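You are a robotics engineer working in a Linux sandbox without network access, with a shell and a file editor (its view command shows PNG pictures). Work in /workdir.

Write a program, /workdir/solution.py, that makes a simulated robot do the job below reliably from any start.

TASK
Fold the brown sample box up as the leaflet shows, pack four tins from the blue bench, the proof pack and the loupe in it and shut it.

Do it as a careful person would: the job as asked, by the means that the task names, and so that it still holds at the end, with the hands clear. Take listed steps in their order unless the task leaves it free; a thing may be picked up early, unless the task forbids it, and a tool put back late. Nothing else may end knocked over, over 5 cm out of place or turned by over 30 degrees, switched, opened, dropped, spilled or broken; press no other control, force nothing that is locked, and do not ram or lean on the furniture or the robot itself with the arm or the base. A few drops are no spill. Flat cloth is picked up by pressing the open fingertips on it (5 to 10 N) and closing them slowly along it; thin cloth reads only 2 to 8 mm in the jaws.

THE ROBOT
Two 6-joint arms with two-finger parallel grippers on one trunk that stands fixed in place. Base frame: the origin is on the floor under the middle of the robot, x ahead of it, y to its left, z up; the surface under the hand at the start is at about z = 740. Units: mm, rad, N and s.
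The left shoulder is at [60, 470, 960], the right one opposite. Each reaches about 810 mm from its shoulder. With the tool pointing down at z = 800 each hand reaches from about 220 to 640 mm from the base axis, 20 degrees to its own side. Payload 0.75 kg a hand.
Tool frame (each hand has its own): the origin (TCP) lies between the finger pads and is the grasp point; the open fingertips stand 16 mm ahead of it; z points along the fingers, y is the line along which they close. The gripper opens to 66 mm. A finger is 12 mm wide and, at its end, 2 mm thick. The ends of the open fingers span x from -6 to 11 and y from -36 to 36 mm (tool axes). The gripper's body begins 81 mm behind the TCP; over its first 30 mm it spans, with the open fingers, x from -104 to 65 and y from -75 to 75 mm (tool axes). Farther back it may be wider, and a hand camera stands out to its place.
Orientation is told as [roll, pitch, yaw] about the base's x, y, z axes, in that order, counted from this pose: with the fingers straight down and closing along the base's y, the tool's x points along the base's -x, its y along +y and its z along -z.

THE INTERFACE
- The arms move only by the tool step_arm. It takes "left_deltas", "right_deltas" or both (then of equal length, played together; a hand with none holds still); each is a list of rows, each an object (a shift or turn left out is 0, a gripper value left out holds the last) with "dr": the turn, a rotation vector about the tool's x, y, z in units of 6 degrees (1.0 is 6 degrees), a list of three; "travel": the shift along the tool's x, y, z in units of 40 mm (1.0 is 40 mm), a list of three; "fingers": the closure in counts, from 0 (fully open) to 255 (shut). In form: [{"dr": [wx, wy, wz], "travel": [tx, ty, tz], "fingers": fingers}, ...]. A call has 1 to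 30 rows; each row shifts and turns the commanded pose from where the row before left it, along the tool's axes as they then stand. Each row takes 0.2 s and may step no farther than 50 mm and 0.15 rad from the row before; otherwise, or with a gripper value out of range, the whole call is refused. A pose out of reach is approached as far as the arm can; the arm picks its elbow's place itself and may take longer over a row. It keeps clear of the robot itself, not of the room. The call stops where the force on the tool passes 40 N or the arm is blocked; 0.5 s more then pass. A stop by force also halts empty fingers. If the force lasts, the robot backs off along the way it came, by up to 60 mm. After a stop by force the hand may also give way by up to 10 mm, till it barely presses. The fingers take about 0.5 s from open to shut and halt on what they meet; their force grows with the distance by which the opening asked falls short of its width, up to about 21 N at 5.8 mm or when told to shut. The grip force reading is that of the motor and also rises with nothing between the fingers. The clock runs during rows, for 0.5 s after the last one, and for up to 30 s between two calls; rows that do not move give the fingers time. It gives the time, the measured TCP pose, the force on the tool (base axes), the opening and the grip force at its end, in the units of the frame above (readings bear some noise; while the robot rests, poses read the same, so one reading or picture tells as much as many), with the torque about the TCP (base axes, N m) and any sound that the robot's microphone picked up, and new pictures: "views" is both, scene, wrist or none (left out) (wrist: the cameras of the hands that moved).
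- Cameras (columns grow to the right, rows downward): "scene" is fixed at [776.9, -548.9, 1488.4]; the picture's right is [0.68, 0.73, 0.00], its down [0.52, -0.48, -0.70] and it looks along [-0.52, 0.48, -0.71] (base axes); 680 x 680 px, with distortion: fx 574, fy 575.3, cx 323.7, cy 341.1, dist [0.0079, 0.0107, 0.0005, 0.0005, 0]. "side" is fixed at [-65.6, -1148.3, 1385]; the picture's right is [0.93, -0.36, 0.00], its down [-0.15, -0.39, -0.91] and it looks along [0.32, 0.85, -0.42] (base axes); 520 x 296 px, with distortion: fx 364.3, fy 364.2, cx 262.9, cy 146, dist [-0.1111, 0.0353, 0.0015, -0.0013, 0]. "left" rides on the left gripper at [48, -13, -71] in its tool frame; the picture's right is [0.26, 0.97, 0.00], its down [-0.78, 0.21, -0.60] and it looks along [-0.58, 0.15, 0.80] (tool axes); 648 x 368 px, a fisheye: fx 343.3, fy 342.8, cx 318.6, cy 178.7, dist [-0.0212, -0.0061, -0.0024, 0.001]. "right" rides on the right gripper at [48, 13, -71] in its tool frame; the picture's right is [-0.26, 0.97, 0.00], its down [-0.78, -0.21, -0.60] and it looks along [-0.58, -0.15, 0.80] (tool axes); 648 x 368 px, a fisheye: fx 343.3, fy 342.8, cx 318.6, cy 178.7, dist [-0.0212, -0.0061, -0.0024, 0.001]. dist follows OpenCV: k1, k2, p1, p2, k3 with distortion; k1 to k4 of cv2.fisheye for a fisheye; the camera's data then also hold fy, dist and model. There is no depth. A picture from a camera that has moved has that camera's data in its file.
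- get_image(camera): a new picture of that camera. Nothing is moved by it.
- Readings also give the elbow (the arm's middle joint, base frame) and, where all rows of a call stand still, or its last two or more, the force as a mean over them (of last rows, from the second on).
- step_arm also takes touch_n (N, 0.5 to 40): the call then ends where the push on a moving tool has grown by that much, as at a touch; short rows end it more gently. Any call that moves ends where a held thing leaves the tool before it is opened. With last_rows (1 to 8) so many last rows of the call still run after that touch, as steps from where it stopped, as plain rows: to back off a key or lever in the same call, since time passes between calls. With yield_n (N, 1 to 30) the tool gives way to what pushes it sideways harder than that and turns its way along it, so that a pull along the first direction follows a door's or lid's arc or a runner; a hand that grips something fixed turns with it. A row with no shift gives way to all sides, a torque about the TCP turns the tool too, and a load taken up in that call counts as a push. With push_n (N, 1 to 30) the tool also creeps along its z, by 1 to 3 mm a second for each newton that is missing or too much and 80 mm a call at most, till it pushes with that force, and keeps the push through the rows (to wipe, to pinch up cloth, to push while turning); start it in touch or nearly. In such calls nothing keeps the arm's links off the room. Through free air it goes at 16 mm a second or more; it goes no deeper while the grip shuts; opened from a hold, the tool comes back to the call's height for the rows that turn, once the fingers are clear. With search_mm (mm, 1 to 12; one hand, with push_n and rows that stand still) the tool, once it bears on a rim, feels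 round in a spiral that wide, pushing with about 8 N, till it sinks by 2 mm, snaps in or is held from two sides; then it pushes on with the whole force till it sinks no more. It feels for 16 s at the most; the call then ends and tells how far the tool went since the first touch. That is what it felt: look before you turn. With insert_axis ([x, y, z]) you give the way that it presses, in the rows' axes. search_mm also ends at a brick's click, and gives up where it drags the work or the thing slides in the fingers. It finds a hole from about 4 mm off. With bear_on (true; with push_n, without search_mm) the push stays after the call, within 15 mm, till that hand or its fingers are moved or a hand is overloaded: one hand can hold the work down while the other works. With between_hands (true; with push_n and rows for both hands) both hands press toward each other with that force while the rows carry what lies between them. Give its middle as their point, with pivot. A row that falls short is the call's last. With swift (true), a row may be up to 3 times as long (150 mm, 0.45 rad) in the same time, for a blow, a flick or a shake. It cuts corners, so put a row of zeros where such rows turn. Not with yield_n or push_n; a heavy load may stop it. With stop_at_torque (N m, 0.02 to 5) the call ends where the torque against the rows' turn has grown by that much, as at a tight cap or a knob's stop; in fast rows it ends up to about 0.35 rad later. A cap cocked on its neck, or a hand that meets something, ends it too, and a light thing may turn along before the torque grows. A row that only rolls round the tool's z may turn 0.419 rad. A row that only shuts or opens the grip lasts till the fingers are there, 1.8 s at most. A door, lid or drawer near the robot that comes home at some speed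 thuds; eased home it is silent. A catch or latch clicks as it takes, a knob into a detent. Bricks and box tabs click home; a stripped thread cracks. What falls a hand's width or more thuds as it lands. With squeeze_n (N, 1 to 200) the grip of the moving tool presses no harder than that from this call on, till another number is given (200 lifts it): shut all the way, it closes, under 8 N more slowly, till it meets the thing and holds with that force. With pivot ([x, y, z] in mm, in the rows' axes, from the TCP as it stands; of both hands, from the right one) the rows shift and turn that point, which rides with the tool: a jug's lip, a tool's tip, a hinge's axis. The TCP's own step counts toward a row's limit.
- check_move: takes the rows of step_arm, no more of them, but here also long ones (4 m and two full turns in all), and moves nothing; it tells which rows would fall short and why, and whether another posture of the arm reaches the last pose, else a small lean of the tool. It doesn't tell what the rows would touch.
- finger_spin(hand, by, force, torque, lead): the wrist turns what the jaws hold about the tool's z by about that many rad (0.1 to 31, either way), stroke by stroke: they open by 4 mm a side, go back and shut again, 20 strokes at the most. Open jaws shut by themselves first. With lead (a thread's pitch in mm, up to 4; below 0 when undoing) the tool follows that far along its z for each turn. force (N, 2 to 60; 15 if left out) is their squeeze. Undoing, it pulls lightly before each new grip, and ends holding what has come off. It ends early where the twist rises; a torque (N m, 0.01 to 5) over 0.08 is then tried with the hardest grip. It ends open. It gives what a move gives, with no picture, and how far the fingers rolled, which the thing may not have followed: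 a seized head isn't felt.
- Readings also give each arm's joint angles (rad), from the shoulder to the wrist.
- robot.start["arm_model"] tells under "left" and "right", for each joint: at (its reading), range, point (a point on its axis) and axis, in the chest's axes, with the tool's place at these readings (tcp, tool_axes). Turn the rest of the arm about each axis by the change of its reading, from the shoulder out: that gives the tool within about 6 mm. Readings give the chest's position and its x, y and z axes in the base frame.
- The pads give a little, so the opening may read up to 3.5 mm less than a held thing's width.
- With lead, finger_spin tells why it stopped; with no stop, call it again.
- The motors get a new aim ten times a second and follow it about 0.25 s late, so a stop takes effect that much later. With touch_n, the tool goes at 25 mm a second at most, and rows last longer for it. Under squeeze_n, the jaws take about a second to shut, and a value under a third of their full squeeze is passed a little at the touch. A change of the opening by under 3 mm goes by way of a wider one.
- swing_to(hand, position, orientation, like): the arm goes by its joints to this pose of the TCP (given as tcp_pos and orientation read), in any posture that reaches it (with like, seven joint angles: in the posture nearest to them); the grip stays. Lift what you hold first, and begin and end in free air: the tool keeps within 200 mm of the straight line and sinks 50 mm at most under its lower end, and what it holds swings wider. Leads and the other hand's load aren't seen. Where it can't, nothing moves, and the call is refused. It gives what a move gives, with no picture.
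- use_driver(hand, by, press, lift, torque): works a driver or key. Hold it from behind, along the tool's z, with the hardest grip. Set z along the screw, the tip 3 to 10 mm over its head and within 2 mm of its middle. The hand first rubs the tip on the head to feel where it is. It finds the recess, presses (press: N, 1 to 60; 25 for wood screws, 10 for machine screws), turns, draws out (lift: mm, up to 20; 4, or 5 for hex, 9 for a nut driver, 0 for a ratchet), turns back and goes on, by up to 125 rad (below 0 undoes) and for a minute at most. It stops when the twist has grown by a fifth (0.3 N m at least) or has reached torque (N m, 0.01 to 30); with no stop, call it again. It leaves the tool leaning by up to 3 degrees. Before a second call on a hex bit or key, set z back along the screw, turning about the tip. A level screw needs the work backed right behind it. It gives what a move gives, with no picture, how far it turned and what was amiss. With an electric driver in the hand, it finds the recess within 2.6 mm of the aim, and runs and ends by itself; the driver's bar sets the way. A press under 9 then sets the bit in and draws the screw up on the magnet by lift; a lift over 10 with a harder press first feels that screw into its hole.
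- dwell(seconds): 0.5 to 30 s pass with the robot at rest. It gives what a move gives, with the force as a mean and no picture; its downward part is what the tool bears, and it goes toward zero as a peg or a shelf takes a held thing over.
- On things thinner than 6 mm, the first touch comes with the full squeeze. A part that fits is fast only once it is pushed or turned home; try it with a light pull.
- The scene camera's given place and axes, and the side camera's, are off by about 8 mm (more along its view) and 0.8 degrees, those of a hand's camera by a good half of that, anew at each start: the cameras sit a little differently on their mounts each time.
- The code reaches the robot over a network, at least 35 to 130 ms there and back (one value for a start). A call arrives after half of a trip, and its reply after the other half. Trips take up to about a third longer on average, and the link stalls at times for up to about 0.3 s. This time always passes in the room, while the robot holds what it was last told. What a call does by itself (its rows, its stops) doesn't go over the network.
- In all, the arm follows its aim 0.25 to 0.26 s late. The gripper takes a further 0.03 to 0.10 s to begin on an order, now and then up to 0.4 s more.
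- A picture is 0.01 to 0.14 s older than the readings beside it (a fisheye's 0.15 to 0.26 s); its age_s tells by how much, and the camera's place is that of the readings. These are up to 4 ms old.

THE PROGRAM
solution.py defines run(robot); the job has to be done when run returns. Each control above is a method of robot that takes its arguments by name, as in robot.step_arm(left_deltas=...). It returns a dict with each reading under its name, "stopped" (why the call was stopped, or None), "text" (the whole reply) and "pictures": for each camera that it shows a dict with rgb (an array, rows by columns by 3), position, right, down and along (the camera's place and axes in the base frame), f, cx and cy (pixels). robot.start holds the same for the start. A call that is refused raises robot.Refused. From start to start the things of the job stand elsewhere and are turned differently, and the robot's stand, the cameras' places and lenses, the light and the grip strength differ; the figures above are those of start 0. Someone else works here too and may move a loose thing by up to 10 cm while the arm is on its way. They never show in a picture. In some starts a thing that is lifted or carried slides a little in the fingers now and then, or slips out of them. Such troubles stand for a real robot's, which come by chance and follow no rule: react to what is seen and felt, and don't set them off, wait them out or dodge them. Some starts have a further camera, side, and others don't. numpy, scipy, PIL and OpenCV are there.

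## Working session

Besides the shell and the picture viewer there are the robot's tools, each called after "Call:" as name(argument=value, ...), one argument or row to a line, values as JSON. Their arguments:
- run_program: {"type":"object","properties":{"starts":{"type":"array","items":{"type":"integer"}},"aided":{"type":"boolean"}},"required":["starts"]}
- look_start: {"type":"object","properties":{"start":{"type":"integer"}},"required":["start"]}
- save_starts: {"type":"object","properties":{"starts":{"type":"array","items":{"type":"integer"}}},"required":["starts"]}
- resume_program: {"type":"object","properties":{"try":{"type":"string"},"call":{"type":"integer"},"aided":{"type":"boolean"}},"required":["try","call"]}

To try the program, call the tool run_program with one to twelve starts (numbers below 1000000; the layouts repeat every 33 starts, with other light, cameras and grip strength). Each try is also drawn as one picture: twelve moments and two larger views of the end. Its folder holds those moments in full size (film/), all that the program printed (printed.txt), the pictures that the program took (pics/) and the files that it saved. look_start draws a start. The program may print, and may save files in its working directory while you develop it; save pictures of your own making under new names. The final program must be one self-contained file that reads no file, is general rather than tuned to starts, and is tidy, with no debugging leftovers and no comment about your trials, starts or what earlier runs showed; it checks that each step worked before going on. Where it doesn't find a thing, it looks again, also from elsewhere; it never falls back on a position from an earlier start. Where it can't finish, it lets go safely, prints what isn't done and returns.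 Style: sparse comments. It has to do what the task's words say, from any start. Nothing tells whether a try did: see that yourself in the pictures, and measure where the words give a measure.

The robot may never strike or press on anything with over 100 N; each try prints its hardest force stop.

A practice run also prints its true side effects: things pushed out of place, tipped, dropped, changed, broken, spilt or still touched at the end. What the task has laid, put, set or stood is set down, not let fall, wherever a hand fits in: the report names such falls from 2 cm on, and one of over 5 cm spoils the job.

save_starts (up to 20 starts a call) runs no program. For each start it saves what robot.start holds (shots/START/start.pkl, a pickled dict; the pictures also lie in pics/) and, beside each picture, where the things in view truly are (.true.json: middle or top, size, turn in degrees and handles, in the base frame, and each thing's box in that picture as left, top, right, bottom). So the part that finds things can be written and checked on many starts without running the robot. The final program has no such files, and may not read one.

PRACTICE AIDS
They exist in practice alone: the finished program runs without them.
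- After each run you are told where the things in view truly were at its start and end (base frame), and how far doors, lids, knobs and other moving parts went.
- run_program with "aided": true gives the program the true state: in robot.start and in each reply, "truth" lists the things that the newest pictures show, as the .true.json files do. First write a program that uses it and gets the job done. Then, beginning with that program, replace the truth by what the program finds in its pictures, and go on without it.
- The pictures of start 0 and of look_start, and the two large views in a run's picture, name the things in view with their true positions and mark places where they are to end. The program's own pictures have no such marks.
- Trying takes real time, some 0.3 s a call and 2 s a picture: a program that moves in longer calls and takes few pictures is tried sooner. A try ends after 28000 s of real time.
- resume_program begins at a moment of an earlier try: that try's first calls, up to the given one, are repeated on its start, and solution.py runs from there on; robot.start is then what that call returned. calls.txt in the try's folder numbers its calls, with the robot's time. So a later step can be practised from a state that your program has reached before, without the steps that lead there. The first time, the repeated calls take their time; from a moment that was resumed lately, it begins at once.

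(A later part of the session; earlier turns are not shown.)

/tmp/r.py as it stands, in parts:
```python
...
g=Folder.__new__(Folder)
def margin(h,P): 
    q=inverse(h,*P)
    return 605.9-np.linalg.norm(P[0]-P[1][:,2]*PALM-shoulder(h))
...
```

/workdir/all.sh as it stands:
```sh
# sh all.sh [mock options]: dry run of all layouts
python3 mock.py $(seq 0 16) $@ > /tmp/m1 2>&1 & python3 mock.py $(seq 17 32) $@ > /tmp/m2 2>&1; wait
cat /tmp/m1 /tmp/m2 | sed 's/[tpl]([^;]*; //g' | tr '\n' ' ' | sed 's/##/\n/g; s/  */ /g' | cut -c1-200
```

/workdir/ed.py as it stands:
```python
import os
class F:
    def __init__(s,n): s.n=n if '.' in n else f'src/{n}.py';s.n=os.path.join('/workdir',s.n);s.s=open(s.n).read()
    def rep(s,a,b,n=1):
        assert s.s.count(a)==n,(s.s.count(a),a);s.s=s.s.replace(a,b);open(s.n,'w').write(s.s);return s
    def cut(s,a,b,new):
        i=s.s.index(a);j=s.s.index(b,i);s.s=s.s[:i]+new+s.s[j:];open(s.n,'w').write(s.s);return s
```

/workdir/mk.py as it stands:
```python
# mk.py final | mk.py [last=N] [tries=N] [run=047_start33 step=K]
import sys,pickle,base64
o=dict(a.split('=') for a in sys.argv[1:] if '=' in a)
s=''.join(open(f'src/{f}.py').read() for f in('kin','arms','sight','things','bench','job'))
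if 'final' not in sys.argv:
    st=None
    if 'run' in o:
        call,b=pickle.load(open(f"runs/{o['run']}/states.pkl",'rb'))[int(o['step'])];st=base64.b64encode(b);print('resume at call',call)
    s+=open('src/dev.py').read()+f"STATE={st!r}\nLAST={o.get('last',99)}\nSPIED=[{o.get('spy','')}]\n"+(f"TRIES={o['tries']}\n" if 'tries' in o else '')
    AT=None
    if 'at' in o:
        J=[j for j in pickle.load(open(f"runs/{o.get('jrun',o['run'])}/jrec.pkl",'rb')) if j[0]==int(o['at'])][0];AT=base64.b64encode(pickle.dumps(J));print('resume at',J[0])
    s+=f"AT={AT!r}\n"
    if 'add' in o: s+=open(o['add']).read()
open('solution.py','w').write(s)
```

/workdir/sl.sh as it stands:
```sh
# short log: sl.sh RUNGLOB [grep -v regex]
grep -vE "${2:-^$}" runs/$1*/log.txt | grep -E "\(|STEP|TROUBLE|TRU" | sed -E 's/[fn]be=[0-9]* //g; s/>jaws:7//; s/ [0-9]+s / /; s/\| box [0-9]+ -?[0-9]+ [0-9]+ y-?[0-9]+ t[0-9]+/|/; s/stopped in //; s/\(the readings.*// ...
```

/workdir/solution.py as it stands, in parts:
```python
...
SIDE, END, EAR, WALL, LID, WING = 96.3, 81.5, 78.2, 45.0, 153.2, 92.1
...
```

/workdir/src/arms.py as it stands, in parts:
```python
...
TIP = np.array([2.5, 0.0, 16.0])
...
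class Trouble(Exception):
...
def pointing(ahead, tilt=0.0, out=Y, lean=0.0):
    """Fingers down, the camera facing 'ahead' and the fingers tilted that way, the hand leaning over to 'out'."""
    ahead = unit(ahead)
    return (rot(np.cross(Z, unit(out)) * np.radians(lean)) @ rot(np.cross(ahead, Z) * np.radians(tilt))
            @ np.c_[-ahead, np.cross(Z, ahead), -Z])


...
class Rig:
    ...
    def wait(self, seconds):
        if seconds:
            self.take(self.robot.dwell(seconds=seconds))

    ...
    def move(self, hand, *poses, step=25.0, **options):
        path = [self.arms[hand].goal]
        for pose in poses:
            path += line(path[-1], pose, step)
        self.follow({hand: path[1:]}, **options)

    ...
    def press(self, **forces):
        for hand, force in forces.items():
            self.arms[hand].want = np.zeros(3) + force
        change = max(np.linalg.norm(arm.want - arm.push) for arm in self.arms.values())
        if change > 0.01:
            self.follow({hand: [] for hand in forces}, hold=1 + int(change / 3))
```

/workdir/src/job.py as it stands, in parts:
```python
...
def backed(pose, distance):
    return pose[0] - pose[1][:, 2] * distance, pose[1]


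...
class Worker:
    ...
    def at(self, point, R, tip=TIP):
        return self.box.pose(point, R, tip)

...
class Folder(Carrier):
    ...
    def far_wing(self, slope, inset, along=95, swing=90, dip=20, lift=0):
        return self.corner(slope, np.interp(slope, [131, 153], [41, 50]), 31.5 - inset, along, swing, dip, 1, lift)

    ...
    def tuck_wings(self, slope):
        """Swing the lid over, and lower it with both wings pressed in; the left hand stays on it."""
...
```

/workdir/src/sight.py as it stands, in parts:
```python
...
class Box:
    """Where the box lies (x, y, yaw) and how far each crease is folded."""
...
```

Call:
resume_program(
  try="079_start312",
  call=435,
  aided=true,
)

```text
start 312: the program ran to its end; ended at 1037 s after 54 calls; force stops 0; side effects: none; picture: runs/081_start312/film.png
truly, at the start (base frame, mm): brown sample box middle [392.0, -34.0, 741.0], turned 11.0 degrees; tin middle [380.0, -249.0, 749.0], turned 96.0 degrees; brown sample box inside top [391.0, -32.0, 743.0], turned 11.0 degrees; tin middle [325.0, 342.0, 749.0], turned 44.0 degrees; tin middle [430.0, 363.0, 749.0], turned -28.0 degrees; tin middle [573.0, -216.0, 749.0], turned 139.0 degrees; proof pack middle [373.0, -324.0, 749.0], turned 125.0 degrees; loupe middle [573.0, 353.0, 749.0], turned 126.0 degrees; brown sample box lid middle [353.0, 166.0, 741.0], turned to 0.0 degrees (shut 90.0, open 0.0); brown sample box left lid wing middle [245.0, 148.0, 741.0], turned to 0.0 degrees (shut 90.0, open 0.0); brown sample box back wall middle [372.0, 69.0, 741.0], turned to -0.0 degrees (shut 90.0, open 0.0); brown sample box left front ear middle [295.0, -161.0, 741.0], turned to -0.0 degrees (shut 90.0, open 0.0);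 brown sample box lid flap middle [335.0, 259.0, 741.0], turned to 0.0 degrees (shut 90.0, open 0.0); brown sample box left back ear middle [255.0, 45.0, 741.0], turned to 0.0 degrees (shut 90.0, open 0.0); brown sample box front wall middle [412.0, -136.0, 741.0], turned to -0.0 degrees (shut 90.0, open 0.0); brown sample box left side middle [275.0, -56.0, 741.0], turned to 0.0 degrees (shut 90.0, open 0.0)
truly, at the end (base frame, mm): brown sample box middle [382.0, -38.0, 741.0], turned -2.0 degrees; tin middle [438.0, -60.0, 752.0], turned 83.0 degrees; brown sample box inside top [382.0, -36.0, 743.0], turned -2.0 degrees; tin middle [323.0, -56.0, 752.0], turned 135.0 degrees; tin middle [381.0, 0.0, 752.0], turned -18.0 degrees; tin middle [335.0, 1.0, 752.0], turned 5.0 degrees; proof pack middle [381.0, -59.0, 752.0], turned 88.0 degrees; loupe middle [437.0, -6.0, 752.0], turned -176.0 degrees; brown sample box wall top middle [379.0, -116.0, 786.0], turned to 93.5 degrees (shut 90.0, open 0.0); brown sample box front wall middle [379.0, -119.0, 764.0], turned to 89.4 degrees (shut 90.0, open 0.0); brown sample box inner wall middle [379.0, -112.0, 764.0], turned to 85.6 degrees (shut 90.0, open 0.0); brown sample box lid flap middle [379.0, -108.0, 762.0], turned to 85.8 degrees (shut 90.0, open 0.0); brown sample box back wall middle [385.0, 45.0, 764.0], turned to 88.4 degrees (shut 90.0, open 0.0); brown sample box left back ear middle [314.0, 44.0, 764.0], turned to 90.0 degrees (shut 90.0, open 0.0); brown sample box lid middle [382.0, -31.0, 783.0], turned to 94.1 degrees (shut 90.0, open 0.0); brown sample box right back ear middle [456.0, 38.0, 764.0], turned to 89.7 degrees (shut 90.0, open 0.0)
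truly, parts that move: brown sample box lid turns from 90 (shut) to 0 (open) degrees: 0 at the start, -1.9 to 94.1 on the way, 94.1 at the end; brown sample box left lid wing turns from 90 (shut) to 0 (open) degrees: 0 at the start, 0 to 110.5 on the way, 87.6 at the end; brown sample box back wall turns from 90 (shut) to 0 (open) degrees: -0 at the start, -0 to 90.6 on the way, 88.4 at the end; brown sample box left front ear turns from 90 (shut) to 0 (open) degrees: -0 at the start, -0 to -0 on the way, -0 at the end; brown sample box lid flap turns from 90 (shut) to 0 (open) degrees: 0 at the start, 0 to 103.8 on the way, 85.8 at the end; brown sample box left back ear turns from 90 (shut) to 0 (open) degrees: 0 at the start, 0 to 90 on the way, 90 at the end; brown sample box front wall turns from 90 (shut) to 0 (open) degrees: -0 at the start, -0 to 89.4 on the way, 89.4 at the end; brown sample box left side turns from 90 (shut) to 0 (open) degrees: 0 at the start, 0 to 89.8 on the way, 89.8 at the end
END OK 1037 s
```

```bash
cd /workdir && sh sl.sh 081_start312 | cut -c1-200 | tail -26; grep -o "box [0-9]* -*[0-9]* 741 y-*[0-9]*" runs/081_start312/log.txt | uniq -c
```

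```text
462 shut:8>tuck_wings:26 L(59,-7,82) e(-2.3,1.3,-1.0) F(-10,13,5) w65.9 R(-59,-14,90) e(1.7,0.6,0.5) F(1,10,-3) w65.9 | flap=78 fs=90 fw=111 lid=61 ns=90 nw=110 top=94
463 shut:8>tuck_wings:29 L(73,-7,82) e(-1.7,-0.7,-0.4) F(-15,13,3) w65.9 R(-73,-14,90) e(1.6,2.7,1.6) F(6,10,-4) w65.9 | back=90 flap=78 fs=90 fw=89 lid=60 ns=90 nw=88
464 shut:8>tuck_wings:30 R(-73,12,142) e(0.9,0.6,0.7) F(-0,-2,-6) w65.9 | back=90 flap=78 fs=90 fw=87 lid=60 nw=88 top=94
465 locate:2>look:2 R(-3,-275,219) e(-0.1,-1.2,-0.2) F(6,3,-2) w65.9 | back=90 flap=78 fs=90 fw=87 inner=86 lid=60 top=94
  LOC (378.6,-20.5,-1.9) back=91 ffe=90 flap=79 front=89 fs=89 fw=79 inner=90 lid=59 nfe=90 ns=89 nw=79 top=90 mis 0.010 [286, 371]
  TRU box 383 -28 741 y-3 t0 back=90 flap=78 fs=90 fw=87 inner=86 lid=60 top=94
466 shut:10 R(-30,-26,165) e(-1.6,-0.5,-2.5) F(-8,-13,-3) w54.0 | back=90 flap=78 fs=90 fw=87 lid=60 nw=87 top=94
467 shut:11 R(-30,-46,130) e(0.4,-1.7,-1.5) F(9,15,-2) w54.0 | back=90 flap=78 fs=90 fw=87 lid=60 nw=87 top=94
470 shut:13 R(-30,-60,103) e(-1.9,1.4,0.4) F(9,13,-2) w54.0 | flap=78 fs=90 fw=87 inner=86 lid=64 nw=88 top=94
471 shut:16 L(73,4,104) e(-0.2,1.3,-2.8) F(4,-3,-7) w65.9 | flap=78 front=89 fs=90 fw=87 inner=86 lid=64 nw=88 top=94
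472 shut:17 L(86,29,132) e(0.1,2.3,-5.2) F(5,-5,-5) w65.9 | flap=78 front=89 fw=87 inner=86 lid=64 nw=88 top=94
473 shut:18 L(-0,120,66) e(-1.4,-0.3,-2.0) F(9,-5,-6) w65.9 | back=90 flap=78 front=89 inner=86 lid=64 nw=88 top=94
474 shut:21 L(-30,105,23) e(-2.3,-0.3,-0.4) F(2,0,3) w65.9 | back=90 flap=78 front=89 inner=86 lid=64 nw=88 top=94
477 shut:23 L(-30,89,23) e(-0.8,-0.4,-0.2) F(-6,6,4) w65.9 | back=90 flap=78 front=89 inner=86 lid=64 nw=87 top=94
478 shut:26 L(-30,89,23) e(-0.8,-0.8,-0.4) F(-4,8,5) w65.9 R(-30,-38,83) e(-3.3,0.7,-0.5) F(-8,-12,5) w54.0 | back=88 flap=102 front=89 inner=86 lid=72 nw=88 top=94
479 shut:28 R(-30,-43,54) e(-2.9,0.4,-3.0) F(-4,-8,5) w54.4 | back=89 flap=104 front=89 inner=86 lid=86 nw=88 top=94
480 shut:31 R(-30,-53,52) e(-3.8,0.9,-3.6) F(-7,-8,4) w65.9 | back=89 flap=88 front=89 inner=86 lid=91 nw=88 top=94
481 shut:33 L(-30,89,23) e(-0.1,-1.4,-0.7) F(-5,4,4) w65.9 R(-30,-52,54) e(-3.5,0.5,-3.7) F(-7,-10,4) w65.9 | back=90 flap=88 front=89 inner=86 lid=92 nw=88 top=94
482 shut:35 R(-30,-52,54) e(-3.5,1.0,-3.8) F(-4,-5,12) w65.5 | back=90 flap=87 front=89 inner=86 lid=93 nw=88 top=94
483 shut:36 L(-30,89,23) e(-6.7,-7.8,0.2) F(-7,4,4) w65.9 | back=90 flap=87 front=89 inner=86 lid=93 nw=88 top=94
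485 shut:38 L(-30,89,23) e(1.0,-2.4,-0.4) F(-4,3,3) w65.9 | back=88 flap=86 front=89 inner=86 lid=94 nw=88 top=94
486 shut:39 R(-30,-52,54) e(-3.2,1.7,-3.5) F(-4,-5,1) w65.9 | back=88 flap=86 front=89 inner=86 lid=94 nw=88 top=94
487 shut:40 L(0,130,80) e(1.6,0.0,-0.8) F(1,-2,-7) w65.9 R(-30,-52,144) e(-3.2,0.8,-2.2) F(1,1,-6) w65.9 | back=88 flap=86 front=89 inner=86 lid=94 top=94
489 locate:2>look:2 L(-29,309,219) e(-0.5,-0.1,0.1) F(3,-2,-6) w65.9 R(-10,-270,219) e(0.3,-1.9,-0.3) F(8,3,-1) w65.9 | back=88 flap=86 front=89 inner=86 lid=94 top=94
  LOC (378.0,-29.7,-1.5) back=87 ffe=90 flap=90 front=90 fs=90 fw=90 inner=90 lid=90 nfe=90 ns=90 nw=90 top=90 mis 0.005 [359, 266, 428]
  TRU box 382 -38 741 y-2 t0 back=88 flap=86 front=89 inner=86 lid=94 top=94
      7 box 379 -25 741 y-4
     13 box 376 -22 741 y-3
      5 box 376 -23 741 y-3
      2 box 377 -25 741 y-4
     18 box 383 -28 741 y-3
      9 box 382 -38 741 y-2
```

View /workdir/runs/081_start312/film.png

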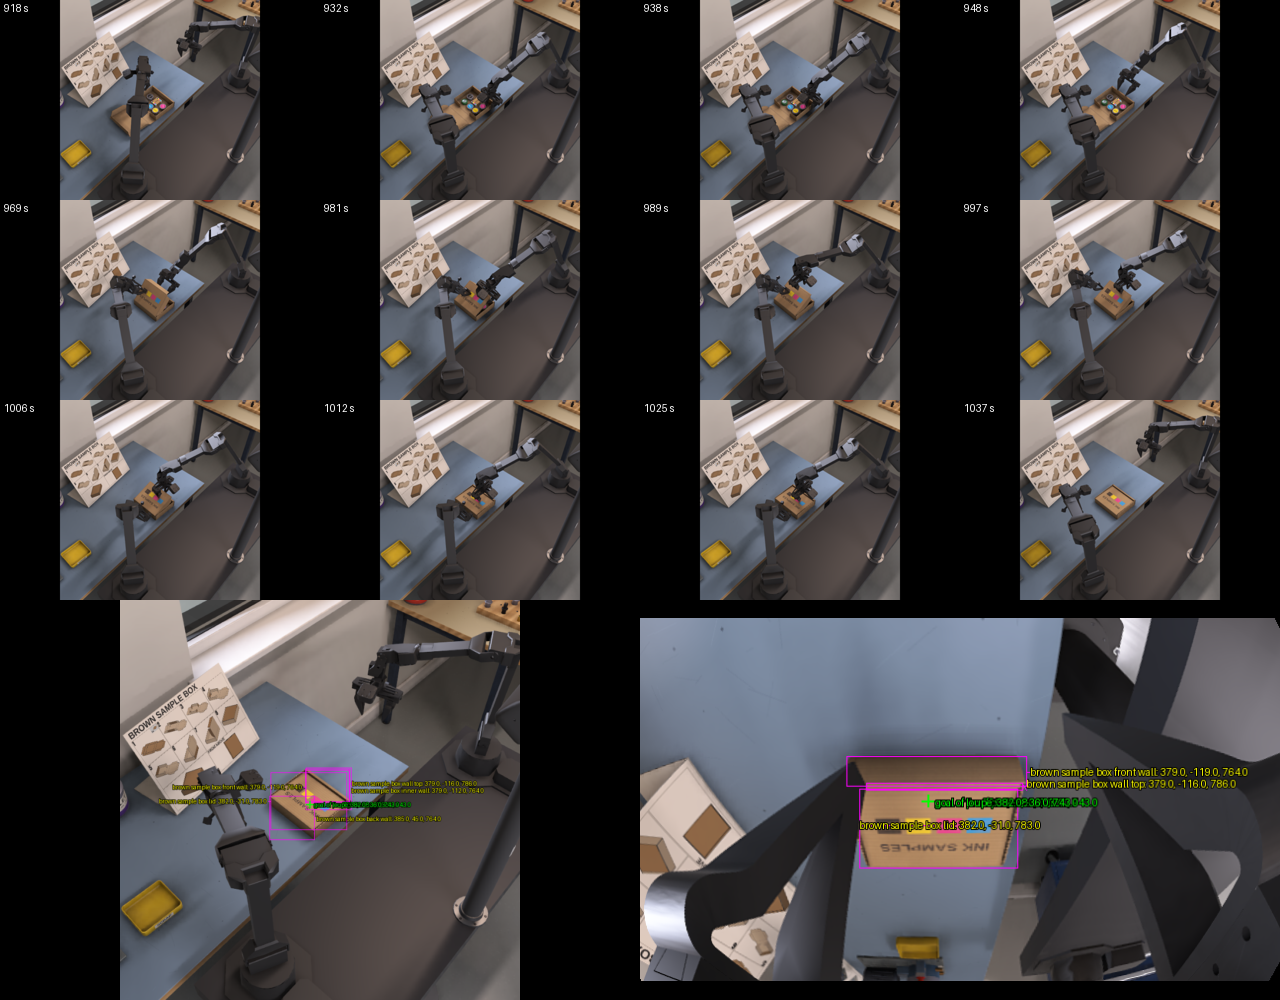

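```bash
cd /workdir && PYTHONPATH=. python3 - <<'EOF'
from ed import F
F('job').rep("""        rig.press(left=-3 * Y)
        rig.wait(10)
        rig.press(left=0)
""","""        rig.wait(10)
""").rep("""            self.tuck_wings(self.box['back'] + 0.75 * self.box['lid'])
""","""            self.tuck_wings(self.box['back'] + 0.75 * self.box['lid'])
            off_lid = self.far_wing(153, -10, lift=25)
""").rep("""            rig.move('left', self.far_wing(153, -10, lift=25), step=8)
            rig.move('left', backed(left.goal, 40))
""","""            rig.move('left', off_lid, step=8)
            rig.move('left', backed(off_lid, 40))
""")
EOF
cat > exp/inj.py <<'EOF'
_guide=Folder.guide;_n=[0]
def _g(self,*a,**k):
    if sys._getframe(1).f_code.co_name=='shut' and not _n[0]:
        _n[0]=1;raise Trouble('injected')
    return _guide(self,*a,**k)
Folder.guide=_g
EOF
cat >> /tmp/r.py <<'EOF'
print()
for pl in ((385,-40,-7),(380,-30,-5),(390,-45,-8)):
    g.box=Box(np.array([*pl[:2],np.radians(pl[2])]))
    print(pl,[round(margin('left',g.at(p,pointing(Y,-40),TIP+X*6))) for p in ([40,90,110],[0,115,70],[-30,100,27],[-30,84,27],[0,130,80],[0,120,90])])
EOF
python3 /tmp/r.py | tail -3
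python3 mk.py run=079_start312 step=20 spy=20 add=exp/inj.py
```

```text
(385, -40, -7) [120, 169, 186, 178, 176, 171]
(380, -30, -5) [137, 187, 203, 194, 194, 189]
(390, -45, -8) [109, 158, 176, 168, 165, 160]
resume at call 435
```

Call:
resume_program(
  try="079_start312",
  call=435,
  aided=true,
)

```text
start 312: the program ran to its end; ended at 1184 s after 123 calls; force stops 0; side effects: none; picture: runs/082_start312/film.png
truly, at the start (base frame, mm): brown sample box middle [392.0, -34.0, 741.0], turned 11.0 degrees; tin middle [380.0, -249.0, 749.0], turned 96.0 degrees; brown sample box inside top [391.0, -32.0, 743.0], turned 11.0 degrees; tin middle [325.0, 342.0, 749.0], turned 44.0 degrees; tin middle [430.0, 363.0, 749.0], turned -28.0 degrees; tin middle [573.0, -216.0, 749.0], turned 139.0 degrees; proof pack middle [373.0, -324.0, 749.0], turned 125.0 degrees; loupe middle [573.0, 353.0, 749.0], turned 126.0 degrees; brown sample box lid middle [353.0, 166.0, 741.0], turned to 0.0 degrees (shut 90.0, open 0.0); brown sample box left lid wing middle [245.0, 148.0, 741.0], turned to 0.0 degrees (shut 90.0, open 0.0); brown sample box back wall middle [372.0, 69.0, 741.0], turned to -0.0 degrees (shut 90.0, open 0.0); brown sample box left front ear middle [295.0, -161.0, 741.0], turned to -0.0 degrees (shut 90.0, open 0.0); brown sample box lid flap middle [335.0, 259.0, 741.0], turned to 0.0 degrees (shut 90.0, open 0.0); brown sample box left back ear middle [255.0, 45.0, 741.0], turned to 0.0 degrees (shut 90.0, open 0.0); brown sample box front wall middle [412.0, -136.0, 741.0], turned to -0.0 degrees (shut 90.0, open 0.0); brown sample box left side middle [275.0, -56.0, 741.0], turned to 0.0 degrees (shut 90.0, open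 0.0)
truly, at the end (base frame, mm): brown sample box middle [380.0, -33.0, 741.0], turned -4.0 degrees; tin middle [436.0, -52.0, 752.0], turned 82.0 degrees; brown sample box inside top [380.0, -32.0, 743.0], turned -4.0 degrees; tin middle [319.0, -46.0, 752.0], turned 132.0 degrees; tin middle [380.0, 12.0, 752.0], turned -19.0 degrees; tin middle [334.0, 13.0, 752.0], turned 4.0 degrees; proof pack middle [378.0, -51.0, 752.0], turned 86.0 degrees; loupe middle [437.0, 5.0, 752.0], turned -177.0 degrees; brown sample box wall top middle [375.0, -112.0, 786.0], turned to 94.1 degrees (shut 90.0, open 0.0); brown sample box front wall middle [374.0, -115.0, 764.0], turned to 89.4 degrees (shut 90.0, open 0.0); brown sample box inner wall middle [375.0, -108.0, 764.0], turned to 85.0 degrees (shut 90.0, open 0.0); brown sample box lid flap middle [375.0, -104.0, 762.0], turned to 87.8 degrees (shut 90.0, open 0.0); brown sample box back wall middle [386.0, 48.0, 764.0], turned to 90.0 degrees (shut 90.0, open 0.0); brown sample box left back ear middle [315.0, 49.0, 764.0], turned to 91.6 degrees (shut 90.0, open 0.0); brown sample box lid middle [380.0, -28.0, 783.0], turned to 92.4 degrees (shut 90.0, open 0.0); brown sample box right back ear middle [456.0, 40.0, 764.0], turned to 89.8 degrees (shut 90.0, open 0.0)
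truly, parts that move: brown sample box lid turns from 90 (shut) to 0 (open) degrees: 0 at the start, -1.9 to 92.4 on the way, 92.4 at the end; brown sample box left lid wing turns from 90 (shut) to 0 (open) degrees: 0 at the start, 0 to 113 on the way, 87.7 at the end; brown sample box back wall turns from 90 (shut) to 0 (open) degrees: -0 at the start, -0 to 90.6 on the way, 90 at the end; brown sample box left front ear turns from 90 (shut) to 0 (open) degrees: -0 at the start, -0 to -0 on the way, -0 at the end; brown sample box lid flap turns from 90 (shut) to 0 (open) degrees: 0 at the start, 0 to 112 on the way, 87.8 at the end; brown sample box left back ear turns from 90 (shut) to 0 (open) degrees: 0 at the start, 0 to 91.7 on the way, 91.6 at the end; brown sample box front wall turns from 90 (shut) to 0 (open) degrees: -0 at the start, -0 to 90.6 on the way, 89.4 at the end; brown sample box left side turns from 90 (shut) to 0 (open) degrees: 0 at the start, 0 to 91.8 on the way, 90.5 at the end
Attempt 1 to shut the lid failed: injected
Attempt 2 to shut the lid failed: a wing is caught on a side wall
END OK 1184 s
```

```bash
cd /workdir && awk '/injected/,0' runs/082_start312/log.txt | sed -E 's/ (fbe|nbe|ffe|nfe|fs|ns|front|inner|top)=[0-9.]+//g; s/ 741 / /; s/ t0//; s/ w6[56].[0-9]//g' | grep -E "LOC|TRU|TROUBLE|tuck_wings:(1[4-9]|2)|retreat:1[45]" | cut -c1-200 | head -50
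```

```text
  TROUBLE injected
460 980s look_again:2>retreat:14 L(75,48,190) e(-0.3,0.1,-0.2) F(19,-14,-1) | box 382 -29 y-4 flap=78 fw=87 lid=64 nw=87
461 986s look_again:2>retreat:15 L(-36,310,219) e(-0.7,-0.3,-0.5) F(10,-4,1) | box 382 -29 y-4 flap=78 fw=87 lid=63 nw=87
463 989s look_again:2>retreat:14 R(-37,-63,184) e(-0.0,0.4,-1.5) F(1,1,-7) | box 382 -30 y-4 flap=78 lid=34 nw=79
464 992s look_again:2>retreat:15 R(-3,-269,219) e(1.0,-2.0,-0.3) F(10,5,2) | box 382 -30 y-4 back=46 flap=78 fw=79 lid=34 nw=79
  LOC (378.1,-21.9,-3.4) back=47 flap=80 fw=78 lid=33 nw=82 mis 0.007 [59, 184, 321]
  TRU box 382 -30 y-4 back=46 flap=78 fw=79 lid=34 nw=79
  LOC (377.9,-23.2,-3.4) back=44 flap=81 fw=77 lid=36 nw=82 mis 0.028 [53, 181, 318]
  TRU box 382 -30 y-4 back=46 flap=78 fw=79 lid=34 nw=79
  LOC (372.3,-13.9,-1.4) back=45 flap=81 fw=80 lid=35 nw=80 mis 0.018 [62, 193, 325]
  TRU box 376 -20 y-2 back=46 flap=78 fw=79 lid=34 nw=79
491 1042s shut:8>tuck_wings:14 L(75,12,112) e(3.3,1.0,3.2) F(-12,7,4) | box 377 -21 y-3 flap=78 fw=76 lid=51
492 1044s shut:8>tuck_wings:17 R(10,-75,52) e(-0.5,1.2,0.4) F(5,3,2) | box 377 -21 y-3 flap=78 fw=76 lid=50
493 1046s shut:8>tuck_wings:18 R(-70,-120,190) e(0.1,0.3,2.2) F(1,1,-5) | box 377 -21 y-3 back=81 flap=78 fw=76 lid=50
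494 1048s shut:8>tuck_wings:22 R(-75,46,155) e(-3.5,-0.4,0.2) F(-6,-16,-2) | box 377 -21 y-3 back=81 flap=78 fw=76 lid=50 nw=76
495 1050s shut:8>tuck_wings:23 R(-75,10,123) e(0.2,-0.7,2.9) F(7,16,-1) | box 377 -21 y-3 flap=78 fw=76 lid=50 nw=76
496 1051s shut:8>tuck_wings:25 L(59,12,112) e(2.7,1.8,0.5) F(22,-10,-4) R(-59,10,123) e(-4.4,1.2,3.1) F(-11,-7,5) | box 381 -23 y-4 back=81 flap=78 fw=109 lid=50 nw=85
497 1054s shut:8>tuck_wings:26 L(59,-7,82) e(7.8,-1.8,25.9) F(-6,14,18) R(-59,-14,90) e(1.1,9.1,19.6) F(1,11,8) | box 386 -48 y0 flap=78 fw=111 lid=50 nw=84
  TROUBLE a wing is caught on a side wall
499 1057s look_again:2>retreat:14 L(77,41,191) e(2.3,-0.1,-1.3) F(17,-11,-2) | box 400 -59 y6 back=82 flap=78 fw=79 lid=49 nw=82
500 1063s look_again:2>retreat:15 L(-20,303,219) e(1.3,-0.6,0.0) F(10,-5,1) | box 400 -59 y7 back=83 flap=78 lid=49 nw=81
502 1066s look_again:2>retreat:14 R(-67,-39,185) e(0.6,2.3,-0.8) F(0,2,-7) | box 400 -62 y7 back=47 flap=78 lid=34 nw=79
503 1068s look_again:2>retreat:15 R(-6,-276,219) e(1.9,-0.6,-0.3) F(9,4,-0) | box 400 -62 y7 flap=78 fw=79 lid=34 nw=79
  LOC (397.3,-54.6,8.3) back=46 flap=78 fw=77 lid=37 nw=78 mis 0.006 [60, 207, 319]
  TRU box 400 -62 y7 flap=78 fw=79 lid=34 nw=79
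  LOC (397.2,-54.5,8.3) back=46 flap=77 fw=77 lid=36 nw=79 mis 0.007 [70, 210, 318]
  TRU box 400 -62 y7 flap=78 fw=79 lid=34 nw=79
  LOC (371.4,-12.2,-1.2) back=46 flap=79 fw=79 lid=36 nw=81 mis 0.009 [69, 221, 327]
  TRU box 376 -19 y-2 back=47 flap=78 fw=79 lid=34 nw=79
528 1120s shut:8>tuck_wings:14 L(75,12,112) e(1.4,1.6,-1.1) F(-12,9,3) | box 376 -25 y-3 flap=78 fw=77 lid=51
529 1121s shut:8>tuck_wings:17 R(10,-75,52) e(3.4,0.9,-2.4) F(0,-0,-0) | box 376 -26 y-3 flap=78 fw=77 lid=51
530 1124s shut:8>tuck_wings:18 R(-70,-120,190) e(2.6,1.2,0.6) F(2,2,-6) | box 375 -28 y-3 back=79 flap=78 fw=77 lid=50
531 1126s shut:8>tuck_wings:22 R(-75,46,155) e(-0.5,0.2,-0.5) F(-5,-14,-2) | box 375 -28 y-3 back=79 flap=78 fw=77 lid=50 nw=76
532 1127s shut:8>tuck_wings:23 R(-75,10,123) e(1.7,0.4,1.2) F(8,17,-3) | box 375 -28 y-3 flap=78 fw=77 lid=50 nw=76
533 1129s shut:8>tuck_wings:25 L(59,12,112) e(-1.3,1.7,-4.0) F(23,-11,-6) R(-59,10,123) e(1.6,0.8,1.0) F(-10,-10,2) | box 376 -30 742 y-4 back=78 flap=78 fw=110 lid=51 nw=112
534 1131s shut:8>tuck_wings:26 L(59,-7,82) e(-0.9,-0.8,4.7) F(-6,9,6) R(-59,-14,90) e(3.2,2.1,6.1) F(1,9,-0) | box 377 -30 y-4 back=83 flap=78 fw=110 lid=64 nw=113
535 1132s shut:8>tuck_wings:29 L(73,-7,82) e(-1.9,-1.4,-0.9) F(-16,12,4) R(-73,-14,90) e(2.7,0.8,1.3) F(6,11,-5) | box 381 -30 y-4 back=87 flap=78 fw=88 lid=62 nw=88
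  LOC (376.3,-22.1,-3.2) back=88 flap=80 fw=79 lid=62 nw=79 mis 0.008 [290, 358]
  TRU box 381 -30 y-4 back=88 flap=78 fw=88 lid=62
  LOC (375.8,-25.5,-2.9) back=90 flap=90 fw=90 lid=87 nw=90 mis 0.005 [375, 280, 430]
  TRU box 380 -33 y-4 back=90 flap=88 lid=92
```

```bash
cd /workdir; python3 mk.py && sh all.sh jit=12 sh=10 > /tmp/all.txt; grep -c "END OK" /tmp/all.txt; grep -v "END OK" /tmp/all.txt; grep -c Attempt /tmp/all.txt; python3 mk.py final; wc -l solution.py; python3 -m pyflakes solution.py 2>&1 | head; awk 'length>120' solution.py | wc -l; grep -nE "open\(|pickle|truth|import " solution.py; grep -n "#" solution.py; cp solution.py final_v2.py
```

```text
33

0
1881 solution.py
python3.13: No module named pyflakes
0
2:import contextlib
3:import copy
4:import itertools
5:import re
6:from functools import partial
8:import cv2
9:import numpy as np
10:from scipy import ndimage, sparse
11:from scipy.sparse.csgraph import dijkstra
12:from scipy.spatial.transform import Rotation as Rot
14:# The arms' build. FLEX is how far each joint bends unseen under load, rad per N m.
116:# The soft joints: N m per rad, rad per N m of the arm's weight, and rad by which friction holds them back.
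273:            # Half-shut jaws do not keep still after a stop, so what they are closing on cannot wait.
332:# The box's frame lies under the middle of its base: u points to the far side, v to the lid, z up.
733:# The things to pack.
815:# The map of the bench, and the heights at which things are carried over it.
945:# Camera stations: x, distance to the hand's own side, height, then heading, tilt and lean in degrees.
1229:            # Glare can hide it from close up: go on only if another scan has shown it in the same place.
```

Call:
run_program(
  starts=[2002,2003,2004,2005,2006,2007,2008,2009,2010,2011,2012],
)

```text
start 2002: the program ran to its end; ended at 1190 s after 537 calls; force stops 0; side effects: none; picture: runs/083_start2002/film.png
truly, at the start (base frame, mm): brown sample box middle [356.0, -171.0, 741.0], turned -8.0 degrees; tin middle [472.0, -370.0, 749.0], turned -177.0 degrees; brown sample box inside top [356.0, -170.0, 743.0], turned -8.0 degrees; tin middle [537.0, 209.0, 749.0], turned 0.0 degrees; tin middle [368.0, 218.0, 749.0], turned -88.0 degrees; tin middle [344.0, -429.0, 749.0], turned -59.0 degrees; proof pack middle [461.0, -458.0, 749.0], turned 10.0 degrees; loupe middle [372.0, 307.0, 749.0], turned -156.0 degrees; brown sample box right front ear middle [458.0, -294.0, 741.0], turned to -0.0 degrees (shut 90.0, open 0.0); brown sample box front wall middle [341.0, -274.0, 741.0], turned to -0.0 degrees (shut 90.0, open 0.0); brown sample box wall top middle [337.0, -300.0, 741.0], turned to -0.0 degrees (shut 90.0, open 0.0); brown sample box right side middle [474.0, -189.0, 741.0], turned to 0.0 degrees (shut 90.0, open 0.0); brown sample box inner wall middle [333.0, -325.0, 741.0], turned to 0.0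 degrees (shut 90.0, open 0.0); leaflet middle [664.0, -208.0, 873.0], turned -105.0 degrees; brown sample box left lid wing middle [278.0, 49.0, 741.0], turned to 0.0 degrees (shut 90.0, open 0.0); brown sample box right back ear middle [489.0, -86.0, 741.0], turned to 0.0 degrees (shut 90.0, open 0.0)
truly, at the end (base frame, mm): brown sample box middle [368.0, -19.0, 741.0], turned -1.0 degrees; tin middle [370.0, 15.0, 752.0], turned -58.0 degrees; brown sample box inside top [368.0, -17.0, 743.0], turned -1.0 degrees; tin middle [417.0, 11.0, 752.0], turned -121.0 degrees; tin middle [312.0, -39.0, 752.0], turned -161.0 degrees; tin middle [426.0, -40.0, 752.0], turned -53.0 degrees; proof pack middle [368.0, -40.0, 752.0], turned 89.0 degrees; loupe middle [318.0, 11.0, 752.0], turned -103.0 degrees; brown sample box wall top middle [367.0, -97.0, 786.0], turned to 91.3 degrees (shut 90.0, open 0.0); scrap tray middle [410.0, 425.0, 752.0], turned -93.0 degrees; brown sample box front wall middle [367.0, -100.0, 764.0], turned to 89.4 degrees (shut 90.0, open 0.0); brown sample box inner wall middle [367.0, -93.0, 764.0], turned to 87.7 degrees (shut 90.0, open 0.0); brown sample box left front ear middle [299.0, -96.0, 764.0], turned to 89.6 degrees (shut 90.0, open 0.0); brown sample box lid flap middle [367.0, -90.0, 762.0], turned to 87.8 degrees (shut 90.0, open 0.0); brown sample box right front ear middle [435.0, -98.0, 764.0], turned to 89.6 degrees (shut 90.0, open 0.0); brown sample box back wall middle [369.0, 63.0, 764.0], turned to 90.0 degrees (shut 90.0, open 0.0)
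truly, parts that move: brown sample box right front ear turns from 90 (shut) to 0 (open) degrees: -0 at the start, -11.6 to 109.4 on the way, 89.6 at the end; brown sample box front wall turns from 90 (shut) to 0 (open) degrees: -0 at the start, -0 to 90.4 on the way, 89.4 at the end; brown sample box wall top turns from 90 (shut) to 0 (open) degrees: -0 at the start, -0 to 97.3 on the way, 91.3 at the end; brown sample box right side turns from 90 (shut) to 0 (open) degrees: 0 at the start, 0 to 140 on the way, 89.3 at the end; brown sample box inner wall turns from 90 (shut) to 0 (open) degrees: 0 at the start, 0 to 102.2 on the way, 87.7 at the end; brown sample box left lid wing turns from 90 (shut) to 0 (open) degrees: 0 at the start, 0 to 134.6 on the way, 87.4 at the end; brown sample box right back ear turns from 90 (shut) to 0 (open) degrees: 0 at the start, -11.5 to 152.9 on the way, 89.6 at the end; brown sample box left front ear turns from 90 (shut) to 0 (open) degrees: -0 at the start, -30.5 to 110.9 on the way, 89.6 at the end
The box is folded, packed and shut.

start 2003: the program ran to its end; ended at 1195 s after 543 calls; force stops 0; side effects: none; picture: runs/083_start2003/film.png
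truly, at the start (base frame, mm): brown sample box middle [390.0, -81.0, 741.0], turned 3.0 degrees; tin middle [562.0, -249.0, 749.0], turned 82.0 degrees; brown sample box inside top [390.0, -79.0, 743.0], turned 3.0 degrees; tin middle [317.0, -328.0, 749.0], turned -14.0 degrees; tin middle [313.0, 316.0, 749.0], turned 24.0 degrees; tin middle [543.0, 310.0, 749.0], turned 122.0 degrees; proof pack middle [430.0, -308.0, 749.0], turned -167.0 degrees; loupe middle [435.0, 284.0, 749.0], turned 123.0 degrees; brown sample box lid middle [379.0, 122.0, 741.0], turned to 0.0 degrees (shut 90.0, open 0.0); brown sample box left lid wing middle [270.0, 120.0, 741.0], turned to 0.0 degrees (shut 90.0, open 0.0); brown sample box left side middle [271.0, -87.0, 741.0], turned to 0.0 degrees (shut 90.0, open 0.0); brown sample box lid flap middle [375.0, 217.0, 741.0], turned to 0.0 degrees (shut 90.0, open 0.0); brown sample box left front ear middle [276.0, -193.0, 741.0], turned to -0.0 degrees (shut 90.0, open 0.0); brown sample box back wall middle [384.0, 24.0, 741.0], turned to -0.0 degrees (shut 90.0, open 0.0); brown sample box left back ear middle [266.0, 17.0, 741.0], turned to 0.0 degrees (shut 90.0, open 0.0); brown sample box right lid wing middle [488.0, 131.0, 741.0], turned to 0.0 degrees (shut 90.0, open 0.0)
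truly, at the end (base frame, mm): brown sample box middle [374.0, -30.0, 741.0], turned 1.0 degrees; tin middle [377.0, 0.0, 752.0], turned -32.0 degrees; brown sample box inside top [374.0, -29.0, 743.0], turned 1.0 degrees; tin middle [430.0, -54.0, 752.0], turned 120.0 degrees; tin middle [324.0, -53.0, 752.0], turned -32.0 degrees; tin middle [427.0, -1.0, 752.0], turned 103.0 degrees; proof pack middle [373.0, -54.0, 752.0], turned -87.0 degrees; loupe middle [329.0, 7.0, 752.0], turned 89.0 degrees; brown sample box wall top middle [375.0, -109.0, 787.0], turned to 89.2 degrees (shut 90.0, open 0.0); brown sample box front wall middle [375.0, -112.0, 764.0], turned to 89.3 degrees (shut 90.0, open 0.0); brown sample box inner wall middle [375.0, -105.0, 765.0], turned to 89.9 degrees (shut 90.0, open 0.0); brown sample box left front ear middle [307.0, -110.0, 764.0], turned to 89.6 degrees (shut 90.0, open 0.0); brown sample box lid flap middle [375.0, -101.0, 762.0], turned to 87.4 degrees (shut 90.0, open 0.0); brown sample box right front ear middle [443.0, -108.0, 764.0], turned to 89.6 degrees (shut 90.0, open 0.0); brown sample box back wall middle [372.0, 51.0, 764.0], turned to 89.7 degrees (shut 90.0, open 0.0); brown sample box right back ear middle [443.0, 49.0, 764.0], turned to 89.5 degrees (shut 90.0, open 0.0)
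truly, parts that move: brown sample box lid turns from 90 (shut) to 0 (open) degrees: 0 at the start, -7.6 to 92.8 on the way, 92.8 at the end; brown sample box left lid wing turns from 90 (shut) to 0 (open) degrees: 0 at the start, 0 to 135.5 on the way, 87.4 at the end; brown sample box left side turns from 90 (shut) to 0 (open) degrees: 0 at the start, 0 to 145.5 on the way, 89.8 at the end; brown sample box lid flap turns from 90 (shut) to 0 (open) degrees: 0 at the start, -26.9 to 129.9 on the way, 87.4 at the end; brown sample box left front ear turns from 90 (shut) to 0 (open) degrees: -0 at the start, -26.2 to 105.7 on the way, 89.6 at the end; brown sample box back wall turns from 90 (shut) to 0 (open) degrees: -0 at the start, -0.1 to 90.6 on the way, 89.7 at the end; brown sample box left back ear turns from 90 (shut) to 0 (open) degrees: 0 at the start, -26.2 to 154.4 on the way, 90 at the end; brown sample box right lid wing turns from 90 (shut) to 0 (open) degrees: 0 at the start, -0.1 to 135.2 on the way, 86.9 at the end
The box is folded, packed and shut.

start 2004: the program ran to its end; ended at 1058 s after 469 calls; force stops 0; side effects: none; picture: runs/083_start2004/film.png
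truly, at the start (base frame, mm): brown sample box middle [358.0, -62.0, 741.0], turned -2.0 degrees; tin middle [462.0, -279.0, 749.0], turned -76.0 degrees; brown sample box inside top [358.0, -60.0, 743.0], turned -2.0 degrees; tin middle [549.0, -330.0, 749.0], turned 8.0 degrees; tin middle [270.0, 391.0, 749.0], turned 169.0 degrees; tin middle [610.0, 251.0, 749.0], turned -110.0 degrees; proof pack middle [386.0, -320.0, 749.0], turned 150.0 degrees; loupe middle [536.0, 337.0, 749.0], turned 175.0 degrees; brown sample box lid middle [363.0, 141.0, 741.0], turned to 0.0 degrees (shut 90.0, open 0.0); brown sample box back wall middle [360.0, 42.0, 741.0], turned to -0.0 degrees (shut 90.0, open 0.0); brown sample box left lid wing middle [254.0, 147.0, 741.0], turned to 0.0 degrees (shut 90.0, open 0.0); brown sample box left back ear middle [242.0, 45.0, 741.0], turned to 0.0 degrees (shut 90.0, open 0.0); brown sample box wall top middle [354.0, -192.0, 741.0], turned to -0.0 degrees (shut 90.0, open 0.0); brown sample box inner wall middle [353.0, -217.0, 741.0], turned to 0.0 degrees (shut 90.0, open 0.0); brown sample box front wall middle [355.0, -166.0, 741.0], turned to -0.0 degrees (shut 90.0, open 0.0); brown sample box lid flap middle [366.0, 236.0, 741.0], turned to 0.0 degrees (shut 90.0, open 0.0)
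truly, at the end (base frame, mm): brown sample box middle [370.0, -15.0, 741.0], turned 0.0 degrees; tin middle [313.0, -38.0, 752.0], turned -78.0 degrees; brown sample box inside top [370.0, -13.0, 743.0], turned 0.0 degrees; tin middle [423.0, -40.0, 752.0], turned 2.0 degrees; tin middle [370.0, 17.0, 752.0], turned -175.0 degrees; tin middle [428.0, 19.0, 752.0], turned 165.0 degrees; proof pack middle [369.0, -41.0, 752.0], turned 90.0 degrees; loupe middle [314.0, 19.0, 752.0], turned 151.0 degrees; brown sample box wall top middle [369.0, -93.0, 787.0], turned to 89.4 degrees (shut 90.0, open 0.0); brown sample box front wall middle [369.0, -96.0, 764.0], turned to 89.3 degrees (shut 90.0, open 0.0); brown sample box inner wall middle [369.0, -89.0, 764.0], turned to 89.7 degrees (shut 90.0, open 0.0); brown sample box left front ear middle [301.0, -93.0, 764.0], turned to 89.6 degrees (shut 90.0, open 0.0); brown sample box lid flap middle [369.0, -86.0, 762.0], turned to 88.1 degrees (shut 90.0, open 0.0); brown sample box right front ear middle [438.0, -93.0, 764.0], turned to 89.6 degrees (shut 90.0, open 0.0); brown sample box back wall middle [370.0, 67.0, 764.0], turned to 90.3 degrees (shut 90.0, open 0.0); brown sample box left back ear middle [299.0, 64.0, 764.0], turned to 90.0 degrees (shut 90.0, open 0.0)
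truly, parts that move: brown sample box lid turns from 90 (shut) to 0 (open) degrees: 0 at the start, -9.8 to 92.2 on the way, 92.2 at the end; brown sample box back wall turns from 90 (shut) to 0 (open) degrees: -0 at the start, -1.2 to 90.6 on the way, 90.3 at the end; brown sample box left lid wing turns from 90 (shut) to 0 (open) degrees: 0 at the start, 0 to 133.7 on the way, 87.3 at the end; brown sample box left back ear turns from 90 (shut) to 0 (open) degrees: 0 at the start, -26.4 to 154.2 on the way, 90 at the end; brown sample box wall top turns from 90 (shut) to 0 (open) degrees: -0 at the start, -0 to 95.2 on the way, 89.4 at the end; brown sample box inner wall turns from 90 (shut) to 0 (open) degrees: 0 at the start, 0 to 110.1 on the way, 89.7 at the end; brown sample box front wall turns from 90 (shut) to 0 (open) degrees: -0 at the start, -0 to 90.5 on the way, 89.3 at the end; brown sample box lid flap turns from 90 (shut) to 0 (open) degrees: 0 at the start, -29.5 to 129.6 on the way, 88.1 at the end
The box is folded, packed and shut.

start 2005: the program ran to its end; ended at 1176 s after 505 calls; force stops 0; side effects: none; picture: runs/083_start2005/film.png
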